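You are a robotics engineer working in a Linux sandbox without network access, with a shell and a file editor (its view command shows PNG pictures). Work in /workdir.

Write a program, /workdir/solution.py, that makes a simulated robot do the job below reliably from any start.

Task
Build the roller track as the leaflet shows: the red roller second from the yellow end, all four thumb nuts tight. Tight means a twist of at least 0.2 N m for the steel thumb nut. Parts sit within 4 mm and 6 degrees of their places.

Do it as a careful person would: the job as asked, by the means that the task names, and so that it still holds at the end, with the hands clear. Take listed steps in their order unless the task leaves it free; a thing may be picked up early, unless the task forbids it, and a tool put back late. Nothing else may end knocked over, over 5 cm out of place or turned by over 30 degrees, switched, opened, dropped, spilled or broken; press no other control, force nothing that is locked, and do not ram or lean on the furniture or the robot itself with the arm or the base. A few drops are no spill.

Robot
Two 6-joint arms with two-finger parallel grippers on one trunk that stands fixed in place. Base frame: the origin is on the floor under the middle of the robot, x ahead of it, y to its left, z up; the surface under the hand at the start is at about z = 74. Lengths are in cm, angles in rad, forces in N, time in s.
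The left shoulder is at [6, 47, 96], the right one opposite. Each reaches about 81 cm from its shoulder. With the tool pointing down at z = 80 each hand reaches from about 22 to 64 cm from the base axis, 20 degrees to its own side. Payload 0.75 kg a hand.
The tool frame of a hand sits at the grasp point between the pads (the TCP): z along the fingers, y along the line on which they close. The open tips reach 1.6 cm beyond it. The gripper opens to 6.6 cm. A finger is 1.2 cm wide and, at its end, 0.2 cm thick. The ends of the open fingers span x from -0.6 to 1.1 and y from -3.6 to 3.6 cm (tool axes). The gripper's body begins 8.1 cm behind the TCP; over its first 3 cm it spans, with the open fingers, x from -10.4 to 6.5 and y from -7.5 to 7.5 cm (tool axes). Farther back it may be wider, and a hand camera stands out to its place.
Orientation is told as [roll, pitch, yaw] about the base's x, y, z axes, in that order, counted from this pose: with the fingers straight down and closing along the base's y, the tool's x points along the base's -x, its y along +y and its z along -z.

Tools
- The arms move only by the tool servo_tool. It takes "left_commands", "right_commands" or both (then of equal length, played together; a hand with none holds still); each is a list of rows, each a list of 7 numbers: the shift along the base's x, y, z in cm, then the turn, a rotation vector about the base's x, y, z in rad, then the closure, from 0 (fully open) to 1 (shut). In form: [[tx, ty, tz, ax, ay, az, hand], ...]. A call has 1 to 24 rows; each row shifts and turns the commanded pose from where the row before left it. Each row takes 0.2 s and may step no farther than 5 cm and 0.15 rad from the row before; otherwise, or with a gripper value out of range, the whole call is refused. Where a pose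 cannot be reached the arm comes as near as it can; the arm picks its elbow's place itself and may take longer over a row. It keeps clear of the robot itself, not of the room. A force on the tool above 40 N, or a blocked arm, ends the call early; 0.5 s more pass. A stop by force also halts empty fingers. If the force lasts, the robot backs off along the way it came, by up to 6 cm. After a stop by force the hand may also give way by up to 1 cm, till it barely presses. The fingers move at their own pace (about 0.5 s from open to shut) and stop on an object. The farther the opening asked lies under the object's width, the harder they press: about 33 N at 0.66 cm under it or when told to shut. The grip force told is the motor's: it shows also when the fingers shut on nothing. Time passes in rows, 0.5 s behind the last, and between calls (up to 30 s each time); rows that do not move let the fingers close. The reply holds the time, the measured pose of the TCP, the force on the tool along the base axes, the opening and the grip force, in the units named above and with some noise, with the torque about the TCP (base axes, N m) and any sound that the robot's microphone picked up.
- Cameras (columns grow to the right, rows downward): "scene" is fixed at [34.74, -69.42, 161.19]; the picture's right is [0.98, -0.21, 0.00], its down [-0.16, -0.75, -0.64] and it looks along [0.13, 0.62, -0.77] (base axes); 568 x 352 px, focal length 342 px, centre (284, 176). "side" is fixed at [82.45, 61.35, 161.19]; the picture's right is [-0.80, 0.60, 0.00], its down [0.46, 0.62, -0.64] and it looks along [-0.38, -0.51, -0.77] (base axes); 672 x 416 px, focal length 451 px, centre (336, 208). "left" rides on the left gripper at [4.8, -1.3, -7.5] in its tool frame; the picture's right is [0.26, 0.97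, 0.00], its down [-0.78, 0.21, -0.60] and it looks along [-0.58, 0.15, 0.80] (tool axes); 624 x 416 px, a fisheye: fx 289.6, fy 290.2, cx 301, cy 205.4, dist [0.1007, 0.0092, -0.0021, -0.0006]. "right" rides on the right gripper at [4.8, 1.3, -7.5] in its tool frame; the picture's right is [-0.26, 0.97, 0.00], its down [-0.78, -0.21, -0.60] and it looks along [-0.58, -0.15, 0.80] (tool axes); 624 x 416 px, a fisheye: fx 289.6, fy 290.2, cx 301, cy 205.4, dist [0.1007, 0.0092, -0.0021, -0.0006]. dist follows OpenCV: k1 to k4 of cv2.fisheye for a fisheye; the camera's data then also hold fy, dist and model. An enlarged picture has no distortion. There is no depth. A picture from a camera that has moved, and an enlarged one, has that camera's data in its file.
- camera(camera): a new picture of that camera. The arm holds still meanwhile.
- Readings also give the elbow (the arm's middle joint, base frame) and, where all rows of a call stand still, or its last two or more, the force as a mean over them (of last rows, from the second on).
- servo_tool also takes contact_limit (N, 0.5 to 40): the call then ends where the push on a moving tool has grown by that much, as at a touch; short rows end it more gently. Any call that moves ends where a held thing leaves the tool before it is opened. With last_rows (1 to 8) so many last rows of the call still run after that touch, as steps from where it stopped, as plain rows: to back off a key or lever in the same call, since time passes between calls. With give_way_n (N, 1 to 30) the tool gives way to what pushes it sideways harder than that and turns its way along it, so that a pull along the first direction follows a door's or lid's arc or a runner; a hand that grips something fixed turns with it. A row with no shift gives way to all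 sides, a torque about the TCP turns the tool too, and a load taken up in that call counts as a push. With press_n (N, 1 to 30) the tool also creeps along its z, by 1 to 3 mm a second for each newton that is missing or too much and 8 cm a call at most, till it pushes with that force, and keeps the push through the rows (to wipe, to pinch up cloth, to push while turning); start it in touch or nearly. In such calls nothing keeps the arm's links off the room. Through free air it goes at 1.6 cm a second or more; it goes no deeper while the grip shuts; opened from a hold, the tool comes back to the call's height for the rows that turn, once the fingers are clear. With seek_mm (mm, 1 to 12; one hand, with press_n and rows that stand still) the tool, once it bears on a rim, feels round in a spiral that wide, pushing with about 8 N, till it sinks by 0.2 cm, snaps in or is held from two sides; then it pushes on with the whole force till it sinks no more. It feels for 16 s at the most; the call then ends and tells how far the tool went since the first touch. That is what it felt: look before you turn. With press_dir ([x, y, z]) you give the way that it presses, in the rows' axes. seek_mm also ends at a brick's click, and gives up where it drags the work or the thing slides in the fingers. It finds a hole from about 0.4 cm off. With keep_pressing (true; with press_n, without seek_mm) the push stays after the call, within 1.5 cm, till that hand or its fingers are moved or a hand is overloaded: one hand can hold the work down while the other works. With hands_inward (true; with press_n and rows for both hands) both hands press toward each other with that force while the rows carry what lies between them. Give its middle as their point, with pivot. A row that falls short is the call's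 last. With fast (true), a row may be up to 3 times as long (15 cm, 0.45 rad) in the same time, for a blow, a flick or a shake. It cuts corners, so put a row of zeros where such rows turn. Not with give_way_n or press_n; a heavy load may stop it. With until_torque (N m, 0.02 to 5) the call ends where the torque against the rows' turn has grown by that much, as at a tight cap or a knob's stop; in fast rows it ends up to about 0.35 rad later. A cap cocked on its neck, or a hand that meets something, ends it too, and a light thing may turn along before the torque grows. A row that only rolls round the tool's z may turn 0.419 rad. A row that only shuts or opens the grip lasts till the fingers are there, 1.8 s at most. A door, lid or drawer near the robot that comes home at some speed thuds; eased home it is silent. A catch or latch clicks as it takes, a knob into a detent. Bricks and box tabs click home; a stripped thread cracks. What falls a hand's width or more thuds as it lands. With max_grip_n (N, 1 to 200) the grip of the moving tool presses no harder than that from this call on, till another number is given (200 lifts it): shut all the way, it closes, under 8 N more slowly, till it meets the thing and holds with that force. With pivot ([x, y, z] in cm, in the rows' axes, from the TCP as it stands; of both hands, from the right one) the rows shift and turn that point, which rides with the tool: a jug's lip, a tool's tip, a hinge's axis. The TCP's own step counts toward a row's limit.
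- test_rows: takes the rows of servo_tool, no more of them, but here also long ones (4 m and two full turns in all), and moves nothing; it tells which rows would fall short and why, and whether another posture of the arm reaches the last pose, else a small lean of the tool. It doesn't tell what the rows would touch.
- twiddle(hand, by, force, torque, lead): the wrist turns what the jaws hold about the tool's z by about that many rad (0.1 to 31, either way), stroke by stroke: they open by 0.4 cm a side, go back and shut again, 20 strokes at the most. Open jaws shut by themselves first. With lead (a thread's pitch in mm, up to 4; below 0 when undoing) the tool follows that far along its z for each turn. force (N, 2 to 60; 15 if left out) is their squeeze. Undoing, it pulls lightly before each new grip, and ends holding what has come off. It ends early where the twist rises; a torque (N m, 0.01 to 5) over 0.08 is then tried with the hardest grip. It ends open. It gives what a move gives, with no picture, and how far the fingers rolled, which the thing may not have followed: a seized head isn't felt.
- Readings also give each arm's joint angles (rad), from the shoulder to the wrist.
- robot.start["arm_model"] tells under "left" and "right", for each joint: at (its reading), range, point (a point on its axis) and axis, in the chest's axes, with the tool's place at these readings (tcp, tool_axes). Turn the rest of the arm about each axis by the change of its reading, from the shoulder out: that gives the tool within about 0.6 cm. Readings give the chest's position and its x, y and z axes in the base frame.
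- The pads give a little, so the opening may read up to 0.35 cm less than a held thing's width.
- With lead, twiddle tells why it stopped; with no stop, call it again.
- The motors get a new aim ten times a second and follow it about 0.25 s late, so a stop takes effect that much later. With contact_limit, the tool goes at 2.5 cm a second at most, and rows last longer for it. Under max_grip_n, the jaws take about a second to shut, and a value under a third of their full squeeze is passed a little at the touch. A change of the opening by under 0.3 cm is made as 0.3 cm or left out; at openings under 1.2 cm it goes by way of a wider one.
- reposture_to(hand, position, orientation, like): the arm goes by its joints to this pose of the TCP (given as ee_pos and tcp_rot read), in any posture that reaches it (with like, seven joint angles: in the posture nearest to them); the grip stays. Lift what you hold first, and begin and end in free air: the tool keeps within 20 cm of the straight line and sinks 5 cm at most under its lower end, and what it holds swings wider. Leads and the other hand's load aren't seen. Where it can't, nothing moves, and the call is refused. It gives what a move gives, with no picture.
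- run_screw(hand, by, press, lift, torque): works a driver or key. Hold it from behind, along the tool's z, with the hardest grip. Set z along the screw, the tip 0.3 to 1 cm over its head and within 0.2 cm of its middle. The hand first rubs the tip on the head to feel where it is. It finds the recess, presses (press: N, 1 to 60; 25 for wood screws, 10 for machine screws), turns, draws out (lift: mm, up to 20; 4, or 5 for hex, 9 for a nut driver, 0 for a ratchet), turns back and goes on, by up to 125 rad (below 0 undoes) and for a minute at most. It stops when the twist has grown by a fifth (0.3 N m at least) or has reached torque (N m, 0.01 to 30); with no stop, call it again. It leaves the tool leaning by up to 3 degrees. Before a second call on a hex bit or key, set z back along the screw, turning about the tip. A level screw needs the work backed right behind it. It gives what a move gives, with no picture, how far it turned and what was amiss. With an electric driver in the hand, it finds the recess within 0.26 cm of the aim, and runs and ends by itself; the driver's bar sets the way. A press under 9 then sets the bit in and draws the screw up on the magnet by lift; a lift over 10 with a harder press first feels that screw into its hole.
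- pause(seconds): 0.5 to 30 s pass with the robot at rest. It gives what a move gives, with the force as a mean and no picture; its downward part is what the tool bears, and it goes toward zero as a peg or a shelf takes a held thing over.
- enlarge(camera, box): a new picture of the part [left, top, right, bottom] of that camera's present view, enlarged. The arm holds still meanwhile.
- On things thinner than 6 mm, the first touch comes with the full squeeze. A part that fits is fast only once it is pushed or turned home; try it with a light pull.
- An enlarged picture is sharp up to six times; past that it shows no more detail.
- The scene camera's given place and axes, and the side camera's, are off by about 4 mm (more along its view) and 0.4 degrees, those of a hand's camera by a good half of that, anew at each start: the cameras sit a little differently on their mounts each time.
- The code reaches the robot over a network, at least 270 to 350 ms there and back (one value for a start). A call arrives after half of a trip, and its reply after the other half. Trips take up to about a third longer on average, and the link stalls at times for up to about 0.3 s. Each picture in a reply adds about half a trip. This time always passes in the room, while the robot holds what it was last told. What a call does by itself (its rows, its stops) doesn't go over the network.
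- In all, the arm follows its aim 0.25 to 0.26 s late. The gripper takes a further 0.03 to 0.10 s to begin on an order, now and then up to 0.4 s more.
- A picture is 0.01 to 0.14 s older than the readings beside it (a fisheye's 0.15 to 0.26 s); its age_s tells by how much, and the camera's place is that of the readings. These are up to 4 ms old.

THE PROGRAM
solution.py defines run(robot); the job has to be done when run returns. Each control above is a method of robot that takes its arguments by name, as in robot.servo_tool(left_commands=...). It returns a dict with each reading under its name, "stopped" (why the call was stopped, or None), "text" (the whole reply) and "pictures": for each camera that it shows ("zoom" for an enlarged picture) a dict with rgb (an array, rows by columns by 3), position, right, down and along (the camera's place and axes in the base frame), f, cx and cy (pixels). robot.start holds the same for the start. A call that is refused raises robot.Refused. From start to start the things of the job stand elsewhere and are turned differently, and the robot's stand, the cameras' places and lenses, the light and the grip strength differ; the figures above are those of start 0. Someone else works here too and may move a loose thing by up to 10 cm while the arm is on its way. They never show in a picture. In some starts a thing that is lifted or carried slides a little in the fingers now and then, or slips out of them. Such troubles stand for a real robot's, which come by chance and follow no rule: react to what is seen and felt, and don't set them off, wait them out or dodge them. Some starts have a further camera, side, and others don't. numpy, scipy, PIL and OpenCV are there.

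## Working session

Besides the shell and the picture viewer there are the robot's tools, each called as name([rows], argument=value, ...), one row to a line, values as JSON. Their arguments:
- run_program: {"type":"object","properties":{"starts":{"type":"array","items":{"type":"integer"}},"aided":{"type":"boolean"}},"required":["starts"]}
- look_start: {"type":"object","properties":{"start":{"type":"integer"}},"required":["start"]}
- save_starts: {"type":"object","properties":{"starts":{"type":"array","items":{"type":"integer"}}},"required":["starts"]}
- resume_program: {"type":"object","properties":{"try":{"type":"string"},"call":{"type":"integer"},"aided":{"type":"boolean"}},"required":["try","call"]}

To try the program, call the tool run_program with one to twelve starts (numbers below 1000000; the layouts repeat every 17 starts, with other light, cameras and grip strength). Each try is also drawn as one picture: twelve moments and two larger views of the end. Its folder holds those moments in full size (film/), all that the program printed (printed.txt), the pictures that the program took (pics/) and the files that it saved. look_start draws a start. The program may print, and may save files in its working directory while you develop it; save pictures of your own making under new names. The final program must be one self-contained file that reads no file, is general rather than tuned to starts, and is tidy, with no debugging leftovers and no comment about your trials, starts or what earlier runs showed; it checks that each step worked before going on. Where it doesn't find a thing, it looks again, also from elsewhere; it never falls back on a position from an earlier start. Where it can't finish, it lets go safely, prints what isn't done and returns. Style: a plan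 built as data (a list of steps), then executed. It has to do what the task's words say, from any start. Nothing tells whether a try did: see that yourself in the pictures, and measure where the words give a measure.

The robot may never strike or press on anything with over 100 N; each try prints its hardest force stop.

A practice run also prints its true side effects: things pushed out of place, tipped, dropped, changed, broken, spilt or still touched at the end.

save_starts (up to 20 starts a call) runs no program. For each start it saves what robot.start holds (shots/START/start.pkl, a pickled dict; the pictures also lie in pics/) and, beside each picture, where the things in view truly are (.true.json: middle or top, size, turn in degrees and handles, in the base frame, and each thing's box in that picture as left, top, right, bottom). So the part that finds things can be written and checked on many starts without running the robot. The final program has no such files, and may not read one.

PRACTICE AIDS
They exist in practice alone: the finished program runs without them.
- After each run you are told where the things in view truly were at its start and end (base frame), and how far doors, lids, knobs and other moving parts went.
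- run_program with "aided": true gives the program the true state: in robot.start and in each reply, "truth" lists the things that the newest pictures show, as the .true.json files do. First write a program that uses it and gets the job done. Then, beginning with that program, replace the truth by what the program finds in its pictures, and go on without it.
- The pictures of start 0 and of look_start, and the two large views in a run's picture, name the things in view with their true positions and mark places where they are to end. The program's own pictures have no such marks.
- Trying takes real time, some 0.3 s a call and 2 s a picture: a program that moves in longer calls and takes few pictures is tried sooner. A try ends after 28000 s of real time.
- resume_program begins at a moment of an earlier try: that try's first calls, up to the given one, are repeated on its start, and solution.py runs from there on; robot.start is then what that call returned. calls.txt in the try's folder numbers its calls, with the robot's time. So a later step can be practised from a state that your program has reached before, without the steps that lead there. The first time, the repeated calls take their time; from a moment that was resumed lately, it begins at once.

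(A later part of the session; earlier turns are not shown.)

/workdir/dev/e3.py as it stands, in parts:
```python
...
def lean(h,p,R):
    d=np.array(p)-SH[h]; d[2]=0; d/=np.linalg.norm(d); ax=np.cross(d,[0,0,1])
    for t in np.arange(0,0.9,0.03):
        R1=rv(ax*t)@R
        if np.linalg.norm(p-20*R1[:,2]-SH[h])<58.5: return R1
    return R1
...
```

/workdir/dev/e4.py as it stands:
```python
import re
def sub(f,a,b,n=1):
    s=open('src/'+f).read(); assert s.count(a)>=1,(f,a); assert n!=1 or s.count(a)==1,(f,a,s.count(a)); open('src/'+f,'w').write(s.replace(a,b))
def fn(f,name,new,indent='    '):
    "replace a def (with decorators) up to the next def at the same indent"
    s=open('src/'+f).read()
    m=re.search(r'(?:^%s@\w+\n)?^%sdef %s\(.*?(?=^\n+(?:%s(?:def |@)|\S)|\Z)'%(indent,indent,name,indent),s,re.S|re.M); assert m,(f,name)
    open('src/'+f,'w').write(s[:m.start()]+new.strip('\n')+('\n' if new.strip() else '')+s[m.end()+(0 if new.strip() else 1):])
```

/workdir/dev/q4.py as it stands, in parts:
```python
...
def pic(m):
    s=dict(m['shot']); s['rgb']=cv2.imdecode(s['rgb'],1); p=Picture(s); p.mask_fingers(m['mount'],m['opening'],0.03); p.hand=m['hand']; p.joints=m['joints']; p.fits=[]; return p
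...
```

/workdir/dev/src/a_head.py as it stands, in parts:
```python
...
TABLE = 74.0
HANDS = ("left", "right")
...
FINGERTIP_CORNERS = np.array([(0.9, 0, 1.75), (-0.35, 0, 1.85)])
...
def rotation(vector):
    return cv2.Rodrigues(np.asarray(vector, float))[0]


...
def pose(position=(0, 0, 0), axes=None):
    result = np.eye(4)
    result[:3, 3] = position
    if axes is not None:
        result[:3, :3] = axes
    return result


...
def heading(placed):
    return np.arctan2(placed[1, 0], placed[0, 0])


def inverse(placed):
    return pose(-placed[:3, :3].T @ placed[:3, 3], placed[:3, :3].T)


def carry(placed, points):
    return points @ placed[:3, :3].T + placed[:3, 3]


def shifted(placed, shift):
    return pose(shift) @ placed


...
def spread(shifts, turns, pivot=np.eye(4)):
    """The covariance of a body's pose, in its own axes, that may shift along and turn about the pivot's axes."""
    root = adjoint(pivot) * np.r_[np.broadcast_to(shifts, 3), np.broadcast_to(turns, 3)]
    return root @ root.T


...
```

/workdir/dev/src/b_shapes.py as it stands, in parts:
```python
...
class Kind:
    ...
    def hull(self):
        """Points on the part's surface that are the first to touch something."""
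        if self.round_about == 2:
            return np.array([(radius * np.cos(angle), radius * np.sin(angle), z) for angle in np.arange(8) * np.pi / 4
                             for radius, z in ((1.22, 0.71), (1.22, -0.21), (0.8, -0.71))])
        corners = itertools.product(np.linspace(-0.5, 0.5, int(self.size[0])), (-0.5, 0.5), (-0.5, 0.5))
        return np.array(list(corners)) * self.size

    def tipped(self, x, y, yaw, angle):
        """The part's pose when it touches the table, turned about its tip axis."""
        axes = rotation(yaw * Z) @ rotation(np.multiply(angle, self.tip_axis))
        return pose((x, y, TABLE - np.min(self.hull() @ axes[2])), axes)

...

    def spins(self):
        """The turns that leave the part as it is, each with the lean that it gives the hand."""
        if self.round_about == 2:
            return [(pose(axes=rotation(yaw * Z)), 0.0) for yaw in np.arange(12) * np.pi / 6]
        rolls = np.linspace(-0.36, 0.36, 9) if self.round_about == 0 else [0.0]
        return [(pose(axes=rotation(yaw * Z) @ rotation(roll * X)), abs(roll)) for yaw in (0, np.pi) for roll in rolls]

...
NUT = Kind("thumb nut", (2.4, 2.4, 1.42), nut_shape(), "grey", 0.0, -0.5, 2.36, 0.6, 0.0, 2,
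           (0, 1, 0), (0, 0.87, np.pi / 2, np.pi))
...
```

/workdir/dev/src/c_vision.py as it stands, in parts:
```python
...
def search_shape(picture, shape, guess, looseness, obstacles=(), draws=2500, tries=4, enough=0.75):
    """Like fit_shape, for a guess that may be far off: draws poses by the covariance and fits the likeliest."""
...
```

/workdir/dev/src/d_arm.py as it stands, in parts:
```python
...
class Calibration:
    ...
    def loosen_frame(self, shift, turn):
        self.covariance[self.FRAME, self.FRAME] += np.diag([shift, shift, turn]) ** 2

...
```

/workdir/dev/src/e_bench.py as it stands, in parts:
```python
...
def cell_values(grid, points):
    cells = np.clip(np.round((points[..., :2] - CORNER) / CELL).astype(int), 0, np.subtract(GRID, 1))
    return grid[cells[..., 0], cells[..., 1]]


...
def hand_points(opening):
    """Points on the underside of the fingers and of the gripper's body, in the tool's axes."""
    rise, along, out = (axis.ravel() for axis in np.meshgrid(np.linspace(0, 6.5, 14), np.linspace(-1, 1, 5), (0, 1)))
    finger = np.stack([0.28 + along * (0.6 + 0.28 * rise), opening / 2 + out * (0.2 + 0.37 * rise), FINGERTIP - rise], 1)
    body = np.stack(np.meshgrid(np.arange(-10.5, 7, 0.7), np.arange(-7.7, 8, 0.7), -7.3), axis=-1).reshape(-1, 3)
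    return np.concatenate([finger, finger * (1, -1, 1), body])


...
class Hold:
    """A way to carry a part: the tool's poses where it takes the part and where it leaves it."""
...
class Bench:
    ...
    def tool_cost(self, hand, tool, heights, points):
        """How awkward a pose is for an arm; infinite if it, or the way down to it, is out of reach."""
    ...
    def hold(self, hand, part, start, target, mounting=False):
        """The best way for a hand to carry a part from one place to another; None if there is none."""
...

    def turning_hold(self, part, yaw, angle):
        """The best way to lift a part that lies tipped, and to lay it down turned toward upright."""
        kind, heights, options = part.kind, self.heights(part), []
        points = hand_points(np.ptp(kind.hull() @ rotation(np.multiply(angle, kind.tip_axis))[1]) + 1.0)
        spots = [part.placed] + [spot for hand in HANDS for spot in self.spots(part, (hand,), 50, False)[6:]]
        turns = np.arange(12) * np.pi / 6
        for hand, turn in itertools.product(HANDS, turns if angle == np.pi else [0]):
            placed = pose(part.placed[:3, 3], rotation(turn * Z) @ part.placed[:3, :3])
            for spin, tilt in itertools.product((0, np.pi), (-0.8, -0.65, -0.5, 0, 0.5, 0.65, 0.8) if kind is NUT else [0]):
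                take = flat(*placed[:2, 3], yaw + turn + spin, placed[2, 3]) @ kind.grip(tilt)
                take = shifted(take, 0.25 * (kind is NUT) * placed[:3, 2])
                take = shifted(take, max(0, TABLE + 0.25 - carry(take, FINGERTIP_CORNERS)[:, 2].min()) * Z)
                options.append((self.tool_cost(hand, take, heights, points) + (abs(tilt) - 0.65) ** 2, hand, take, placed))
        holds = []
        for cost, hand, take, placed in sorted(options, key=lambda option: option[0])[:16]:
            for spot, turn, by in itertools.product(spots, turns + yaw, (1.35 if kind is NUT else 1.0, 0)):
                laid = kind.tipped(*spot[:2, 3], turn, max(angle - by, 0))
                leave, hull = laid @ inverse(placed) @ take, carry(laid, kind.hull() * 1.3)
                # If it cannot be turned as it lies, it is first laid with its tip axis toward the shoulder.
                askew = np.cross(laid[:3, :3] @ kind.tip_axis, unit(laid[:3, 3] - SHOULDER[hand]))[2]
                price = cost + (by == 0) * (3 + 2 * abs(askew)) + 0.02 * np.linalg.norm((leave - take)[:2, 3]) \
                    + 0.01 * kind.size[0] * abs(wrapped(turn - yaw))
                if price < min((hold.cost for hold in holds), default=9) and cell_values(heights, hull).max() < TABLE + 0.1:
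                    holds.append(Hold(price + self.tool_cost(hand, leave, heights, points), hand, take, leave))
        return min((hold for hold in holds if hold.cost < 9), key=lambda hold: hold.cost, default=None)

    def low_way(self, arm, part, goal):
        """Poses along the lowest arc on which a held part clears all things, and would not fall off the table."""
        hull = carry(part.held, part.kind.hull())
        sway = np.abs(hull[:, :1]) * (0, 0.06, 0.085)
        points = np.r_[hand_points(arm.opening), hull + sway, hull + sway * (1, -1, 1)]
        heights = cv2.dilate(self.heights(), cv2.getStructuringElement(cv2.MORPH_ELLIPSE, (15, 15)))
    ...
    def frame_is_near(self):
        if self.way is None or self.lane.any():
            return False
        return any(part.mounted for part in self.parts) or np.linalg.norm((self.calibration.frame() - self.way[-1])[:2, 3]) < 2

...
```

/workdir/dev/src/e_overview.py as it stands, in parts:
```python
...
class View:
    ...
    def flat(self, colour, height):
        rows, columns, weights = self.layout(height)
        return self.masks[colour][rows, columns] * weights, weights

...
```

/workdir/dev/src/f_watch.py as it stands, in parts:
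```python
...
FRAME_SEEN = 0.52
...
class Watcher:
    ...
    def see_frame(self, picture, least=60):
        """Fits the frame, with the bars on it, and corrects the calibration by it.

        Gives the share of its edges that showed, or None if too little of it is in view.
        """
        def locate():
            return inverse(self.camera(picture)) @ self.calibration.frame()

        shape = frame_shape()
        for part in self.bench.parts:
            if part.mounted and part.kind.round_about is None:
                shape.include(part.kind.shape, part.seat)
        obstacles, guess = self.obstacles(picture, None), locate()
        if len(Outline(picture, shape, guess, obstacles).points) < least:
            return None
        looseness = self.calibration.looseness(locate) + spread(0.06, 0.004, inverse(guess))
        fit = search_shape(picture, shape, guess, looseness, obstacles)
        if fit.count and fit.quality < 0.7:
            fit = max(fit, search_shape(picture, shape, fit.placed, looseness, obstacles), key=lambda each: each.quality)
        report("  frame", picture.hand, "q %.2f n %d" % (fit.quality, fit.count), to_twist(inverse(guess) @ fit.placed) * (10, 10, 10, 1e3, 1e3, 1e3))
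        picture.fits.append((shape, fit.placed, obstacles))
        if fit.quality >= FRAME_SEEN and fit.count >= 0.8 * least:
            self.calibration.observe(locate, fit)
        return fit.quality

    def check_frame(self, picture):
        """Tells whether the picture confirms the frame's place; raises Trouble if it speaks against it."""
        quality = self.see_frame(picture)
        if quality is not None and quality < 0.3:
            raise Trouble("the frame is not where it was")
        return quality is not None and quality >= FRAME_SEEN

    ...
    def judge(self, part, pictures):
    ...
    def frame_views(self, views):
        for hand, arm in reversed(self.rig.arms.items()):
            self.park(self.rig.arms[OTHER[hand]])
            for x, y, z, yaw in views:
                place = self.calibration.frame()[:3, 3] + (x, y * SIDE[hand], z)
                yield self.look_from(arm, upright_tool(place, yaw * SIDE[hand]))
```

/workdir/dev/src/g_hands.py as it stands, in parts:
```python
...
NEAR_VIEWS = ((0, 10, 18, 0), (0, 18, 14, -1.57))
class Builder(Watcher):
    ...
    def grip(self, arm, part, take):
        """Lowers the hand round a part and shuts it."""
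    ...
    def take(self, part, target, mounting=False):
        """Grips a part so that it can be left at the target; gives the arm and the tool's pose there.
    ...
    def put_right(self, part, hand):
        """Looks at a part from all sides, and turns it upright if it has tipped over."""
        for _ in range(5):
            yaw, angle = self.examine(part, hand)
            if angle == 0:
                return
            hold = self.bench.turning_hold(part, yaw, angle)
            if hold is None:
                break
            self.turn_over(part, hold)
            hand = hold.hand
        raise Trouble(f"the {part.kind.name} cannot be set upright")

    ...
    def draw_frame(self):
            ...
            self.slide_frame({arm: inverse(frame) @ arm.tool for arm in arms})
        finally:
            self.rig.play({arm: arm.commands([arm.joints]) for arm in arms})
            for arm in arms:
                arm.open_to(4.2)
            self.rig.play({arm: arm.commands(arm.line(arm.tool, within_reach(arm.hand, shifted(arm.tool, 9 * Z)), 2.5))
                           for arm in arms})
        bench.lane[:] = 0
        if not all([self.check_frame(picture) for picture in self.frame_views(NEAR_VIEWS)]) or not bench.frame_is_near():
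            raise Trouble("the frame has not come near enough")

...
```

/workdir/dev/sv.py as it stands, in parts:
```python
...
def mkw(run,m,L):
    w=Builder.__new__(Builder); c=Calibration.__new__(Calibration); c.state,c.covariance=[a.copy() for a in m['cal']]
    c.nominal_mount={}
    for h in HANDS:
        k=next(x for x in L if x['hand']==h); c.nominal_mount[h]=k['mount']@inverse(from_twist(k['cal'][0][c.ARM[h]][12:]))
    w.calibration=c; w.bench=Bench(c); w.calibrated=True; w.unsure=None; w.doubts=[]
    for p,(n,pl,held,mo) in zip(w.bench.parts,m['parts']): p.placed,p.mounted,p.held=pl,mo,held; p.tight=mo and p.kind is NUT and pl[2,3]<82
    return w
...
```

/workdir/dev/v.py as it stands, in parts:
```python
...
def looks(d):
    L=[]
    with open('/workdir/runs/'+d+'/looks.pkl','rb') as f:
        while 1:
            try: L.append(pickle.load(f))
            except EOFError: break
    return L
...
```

```bash
cd /workdir/dev; cat > p.py <<'E'
from e4 import *
sub('f_watch.py','''        if fit.count and fit.quality < 0.7:
            fit = max(fit, search_shape(picture, shape, fit.placed, looseness, obstacles), key=lambda each: each.quality)
''','''        if fit.count and fit.quality < 0.7:
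            fit = max(fit, search_shape(picture, shape, fit.placed, looseness, obstacles), key=lambda each: each.quality)
        if fit.count and fit.quality < FRAME_SEEN:
            nudged = search_shape(picture, shape, guess, looseness + spread(0.25, 0.012, inverse(guess)), obstacles)
            if nudged.quality > max(fit.quality + 0.2, FRAME_SEEN):
                fit = nudged
                self.calibration.loosen_frame(0.25, 0.012)
''')
sub('g_hands.py','''if not all([self.check_frame(picture) for picture in self.frame_views(NEAR_VIEWS)]) or not bench.frame_is_near():''',
'''if sum(self.check_frame(picture) for picture in self.frame_views(NEAR_VIEWS)) < 2 or not bench.frame_is_near():''')
sub('b_shapes.py','''    def spins(self):''','''    def tipped_grips(self, angle):
        """The tool's poses, in the part's axes, that grip it while it lies tipped, each with its lean."""
        placed, grips = self.tipped(0, 0, 0, angle), []
        for spin, tilt in itertools.product((0, np.pi), (-0.8, -0.65, -0.5, 0.5, 0.65, 0.8) if self is NUT else [0]):
            tool = shifted(flat(0, 0, spin, placed[2, 3]) @ self.grip(tilt), 0.25 * (self is NUT) * placed[:3, 2])
            tool = shifted(tool, max(0, TABLE + 0.25 - carry(tool, FINGERTIP_CORNERS)[:, 2].min()) * Z)
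            grips.append((inverse(placed) @ tool, abs(tilt)))
        return grips

    def spins(self):''')
fn('e_bench.py','turning_hold','''
    def turning_hold(self, part, yaw, angle):
        """The best way to lift a tipped part and lay it down turned toward upright, or else where it can be turned."""
        kind, heights, holds = part.kind, self.heights(part), []
        points = hand_points(np.ptp(kind.hull() @ rotation(np.multiply(angle, kind.tip_axis))[1]) + 1.0)
        grips, turns = kind.tipped_grips(angle), yaw + np.arange(12) * np.pi / 6

        def options(hand, spots, turns, angle):
            """For each way to lie and each grip: the tool's pose and its cost; and whether the part has room there."""
            places = [kind.tipped(*spot[:2, 3], turn, angle) for spot in spots for turn in turns]
            tools = np.array([[placed @ grip for grip, _ in grips] for placed in places])
            costs = np.array([[self.tool_cost(hand, tool, heights, points) for tool in row] for row in tools])
            free = [cell_values(heights, carry(placed, kind.hull() * 1.3)).max() < TABLE + 0.1 for placed in places]
            return tools, costs + [(lean - 0.65) ** 2 / 2 for _, lean in grips], np.where(free, 0, np.inf)[:, None]

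        for hand in HANDS:
            spots = [part.placed] + self.spots(part, (hand,), 50, False)[6:]
            takes, taking, _ = options(hand, spots[:1], turns if angle == np.pi else [yaw], angle)
            turned, turning, turned_room = options(hand, spots, turns, max(angle - (1.35 if kind is NUT else 1.0), 0))
            moved, moving, moved_room = options(hand, spots, turns, angle)
            onward = 3 + np.min(moving + np.min(turning + turned_room, axis=0), axis=1, keepdims=True)
            leaves, leaving = np.r_[turned, moved], np.r_[turning + turned_room, moving + moved_room + onward]
            takes = takes[taking.argmin(axis=0), np.arange(len(grips))]
            swing = np.linalg.norm((leaves - takes)[..., :3, :3] @ kind.tip_axis if kind is NUT
                                   else (leaves - takes)[..., :3, 0], axis=-1)
            costs = taking.min(axis=0) + leaving + 0.02 * np.linalg.norm((leaves - takes)[..., :2, 3], axis=-1) \\
                + 0.01 * kind.size[0] * swing
            best = np.unravel_index(costs.argmin(), costs.shape)
            holds.append(Hold(costs[best], hand, takes[best[1]], leaves[best]))
        return min((hold for hold in holds if hold.cost < 12), key=lambda hold: hold.cost, default=None)
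''')
sub('e_bench.py','''            swing = np.linalg.norm((leaves - takes)[..., :3, :3] @ kind.tip_axis if kind is NUT
                                   else (leaves - takes)[..., :3, 0], axis=-1)
            costs = taking.min(axis=0) + leaving + 0.02 * np.linalg.norm((leaves - takes)[..., :2, 3], axis=-1) \\
                + 0.01 * kind.size[0] * swing
''','''            swing, travel = (np.linalg.norm((leaves - takes)[..., :2, axis], axis=-1) for axis in (int(kind is NUT), 3))
            costs = taking.min(axis=0) + leaving + 0.02 * travel + 0.01 * kind.size[0] * swing
''')
E
python p.py; cat > y7.py <<'E'
from sv import *
import zlib
L=looks('023_start417')
for call in (930,1070,1353):
    m=[m for m in L if m['call']<=call][-1]; w=mkw('',m,L)
    S=pickle.loads(zlib.decompress(open(sorted(glob.glob('/workdir/runs/023_start417/state_*'))[-2],'rb').read())); w.bench.__dict__.update(S['bench'])
    part=w.bench.parts[-1]; P=[pic(m) for m in L if m['call']<=call][-4:]
    yaw,angle=w.judge(part,P); t0=time.time()
    for i in range(2):
        h=w.bench.turning_hold(part,yaw,angle); laid=h.leave@inverse(h.take)@part.placed
        print(call,round(yaw,2),angle,h.hand,round(h.cost,2),h.take[:3,3],h.take[:3,2],h.leave[:3,3],h.leave[:3,2],laid[:3,2],round(time.time()-t0,1))
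        if abs(laid[2,2])>0.5: break
        part.placed=laid; yaw=heading(laid@pose(axes=rotation(-angle*Y)))
E
python y7.py
```

```text
930 2.15 1.5707963267948966 right 3.39 [ 39.41 -27.64  76.4 ] [-0.33  0.5  -0.8 ] [ 38.1 -28.8  76.4] [-0.54  0.27 -0.8 ] [-0.89  0.45 -0.  ] 0.8
930 2.68 1.5707963267948966 right 0.34 [ 36.74 -28.12  76.66] [ 0.54 -0.27 -0.8 ] [ 35.72 -28.43  76.01] [-0.64 -0.04 -0.76] [-0.22 -0.01  0.98] 1.6
1070 2.15 1.5707963267948966 right 3.39 [ 39.85 -27.43  76.4 ] [-0.33  0.51 -0.8 ] [ 42.6 -28.8  76.4] [-0.54  0.27 -0.8 ] [-0.89  0.45  0.  ] 0.7
1070 2.68 1.5707963267948966 right 0.33 [ 41.24 -28.12  76.66] [ 0.54 -0.27 -0.8 ] [ 43.09 -29.04  76.01] [-0.58  0.29 -0.76] [-0.2   0.1   0.98] 1.4
1353 2.11 1.5707963267948966 right 3.48 [ 39.72 -24.13  76.4 ] [-0.31  0.52 -0.8 ] [ 39.58 -30.33  76.4 ] [-0.53  0.3  -0.8 ] [-0.87  0.49 -0.  ] 0.8
1353 2.63 1.5707963267948966 right 0.35 [ 38.26 -29.58  76.66] [ 0.53 -0.3  -0.8 ] [ 38.55 -30.88  76.01] [-0.55 -0.33 -0.76] [-0.19 -0.11  0.98] 1.5
```

```bash
cd /workdir/dev && cat mk.sh && cat x0.py && wc -l src/* && ls runs 2>/dev/null | tail -3; ls /workdir /workdir/runs | tail -30
```

```text
#!/bin/bash
# mk.sh [state.pkl] [test.py]
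cd /workdir/dev; cat src/*.py x0.py $2 > ../solution.py
if [ -n "$1" ]; then python - $1 >> ../solution.py <<'P'
import sys,base64
print("def BLOB():\n    import base64\n    return base64.b64decode(%r)"%base64.b64encode(open(sys.argv[1],'rb').read()).decode())
P
fi
python -c "import ast;ast.parse(open('../solution.py').read())"


import pickle, time, os, json, traceback
np.set_printoptions(precision=1,suppress=True,linewidth=200)
STATE={}
def report(*a):
    with open('report.txt','a') as f: print('%4d %6.1f'%(STATE.get('calls',0),STATE['rig'].reply['time_s']) if 'rig' in STATE else '',*a,file=f)
    if a[0]=='STEP' and 'builder' in STATE and 'calls' in STATE: save_state(STATE['builder'],a[1])
_call=Rig.call
def call2(self,tool,**k):
    STATE['rig']=self
    r=_call(self,tool,**k); self.last=r; STATE['calls']=STATE.get('calls',0)+1
    extra=[l for l in r['text'].split('\n') if l and not l.startswith(('left_','right_','chest','time','stops so far','left joints allow','right joints allow'))]
    if extra and tool not in('camera','enlarge'): report('NOTE',' | '.join(extra))
    return r
Rig.call=call2
_look=Arm.look
def flush():
    if 'pic' in STATE:
        p,meta=STATE.pop('pic'); meta['fits']=[(Outline(p,s,T,o).pixels.astype(np.float32),T) for s,T,o in p.fits]
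        with open('looks.pkl','ab') as f: pickle.dump(meta,f)
def look2(self):
    flush(); p=_look(self); c=self.rig.calibration; shot=dict(self.rig.last['pictures'][self.hand]); b=STATE.get('builder')
    shot['rgb']=cv2.imencode('.png',shot['rgb'])[1]
    STATE['pic']=p,dict(call=STATE['calls'],hand=self.hand,shot=shot,joints=p.joints,camera=c.camera(self.hand,p.joints),mount=c.mount(self.hand),opening=self.opening,truth=self.rig.last.get('truth'),frame=c.frame(),cal=(c.state.copy(),c.covariance.copy()),parts=[(q.kind.name,b.bench.place_of(q),q.held,q.mounted) for q in b.bench.parts] if b else [])
    return p
Arm.look=look2
def save_state(b,tag):
    S=dict(cal=b.calibration.__dict__,calibrated=b.calibrated,arms={h:(a.lead,a.closure,a.command) for h,a in b.rig.arms.items()},bench={k:v for k,v in b.bench.__dict__.items() if k not in('parts','calibration')},parts=[{**p.__dict__,'kind':p.kind.name,'holder':p.holder and p.holder.hand} for p in b.bench.parts],unsure=b.unsure and b.bench.parts.index(b.unsure),doubts=b.doubts,calls=STATE['calls'],reply={k:v for k,v in b.rig.reply.items() if k!='pictures'},tag=tag)
    import zlib
    open(f'state_{STATE["calls"]:04d}.pkl','wb').write(zlib.compress(pickle.dumps(S)))
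def load_state(robot,blob):
    import zlib
    S=pickle.loads(zlib.decompress(blob)); b=Builder.__new__(Builder); c=Calibration.__new__(Calibration); c.__dict__=S['cal']
    b.calibration=c; b.calibrated=S['calibrated']; b.rig=Rig.__new__(Rig); b.rig.robot=robot; b.rig.reply=S['reply']; b.rig.calibration=c; b.rig.arms={h:Arm(b.rig,h) for h in HANDS}
    for h,a in b.rig.arms.items(): a.lead,a.closure,a.command=S['arms'][h]
    b.bench=Bench(c); b.bench.__dict__.update(S['bench'])
    for p,q in zip(b.bench.parts,S['parts']): p.__dict__.update({**q,'kind':p.kind,'holder':b.rig.arms.get(q['holder'])})
    b.unsure=None if S.get('unsure') is None else b.bench.parts[S['unsure']]; b.doubts=S.get('doubts',[])
    STATE.update(calls=S['calls'],builder=b,rig=b.rig,tag=S['tag']); return b
_init=Builder.__init__
def init2(self,robot): _init(self,robot); STATE['builder']=self
Builder.__init__=init2
_run=run
def run(robot):
    t0=time.time()
    try:
        if 'BLOB' in globals():
            b=load_state(robot,BLOB()); plan=build_plan(b); i=[s.title for s in plan].index(STATE['tag']) if STATE['tag']!='free the hands' else None
            if 'test' in globals(): test(b)
            else:
                f=work_through(plan[i:]) if i is not None else 1
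                work_through([Step("free the hands", b.free_hands)])
                if f: print(execute(plan,b))
        else: _run(robot)
    except Exception: report(traceback.format_exc()); print(traceback.format_exc()[-600:])
    flush(); print('end real %.0f cpu %.0f calls %d'%(time.time()-t0,time.process_time(),STATE.get('calls',0)))
   104 src/a_head.py
   268 src/b_shapes.py
   181 src/c_vision.py
   312 src/d_arm.py
   302 src/e_bench.py
   121 src/e_overview.py
   302 src/f_watch.py
   389 src/g_hands.py
    65 src/h_plan.py
  2044 total
021_start313
021_start314
021_start315
021_start316
021_start317
021_start318
022_start404
022_start405
022_start406
022_start407
022_start408
022_start409
022_start410
022_start411
022_start412
022_start413
022_start414
022_start415
023_start416
023_start417
023_start418
023_start419
023_start420
023_start421
023_start422
023_start423
023_start424
023_start425
023_start426
023_start427
```

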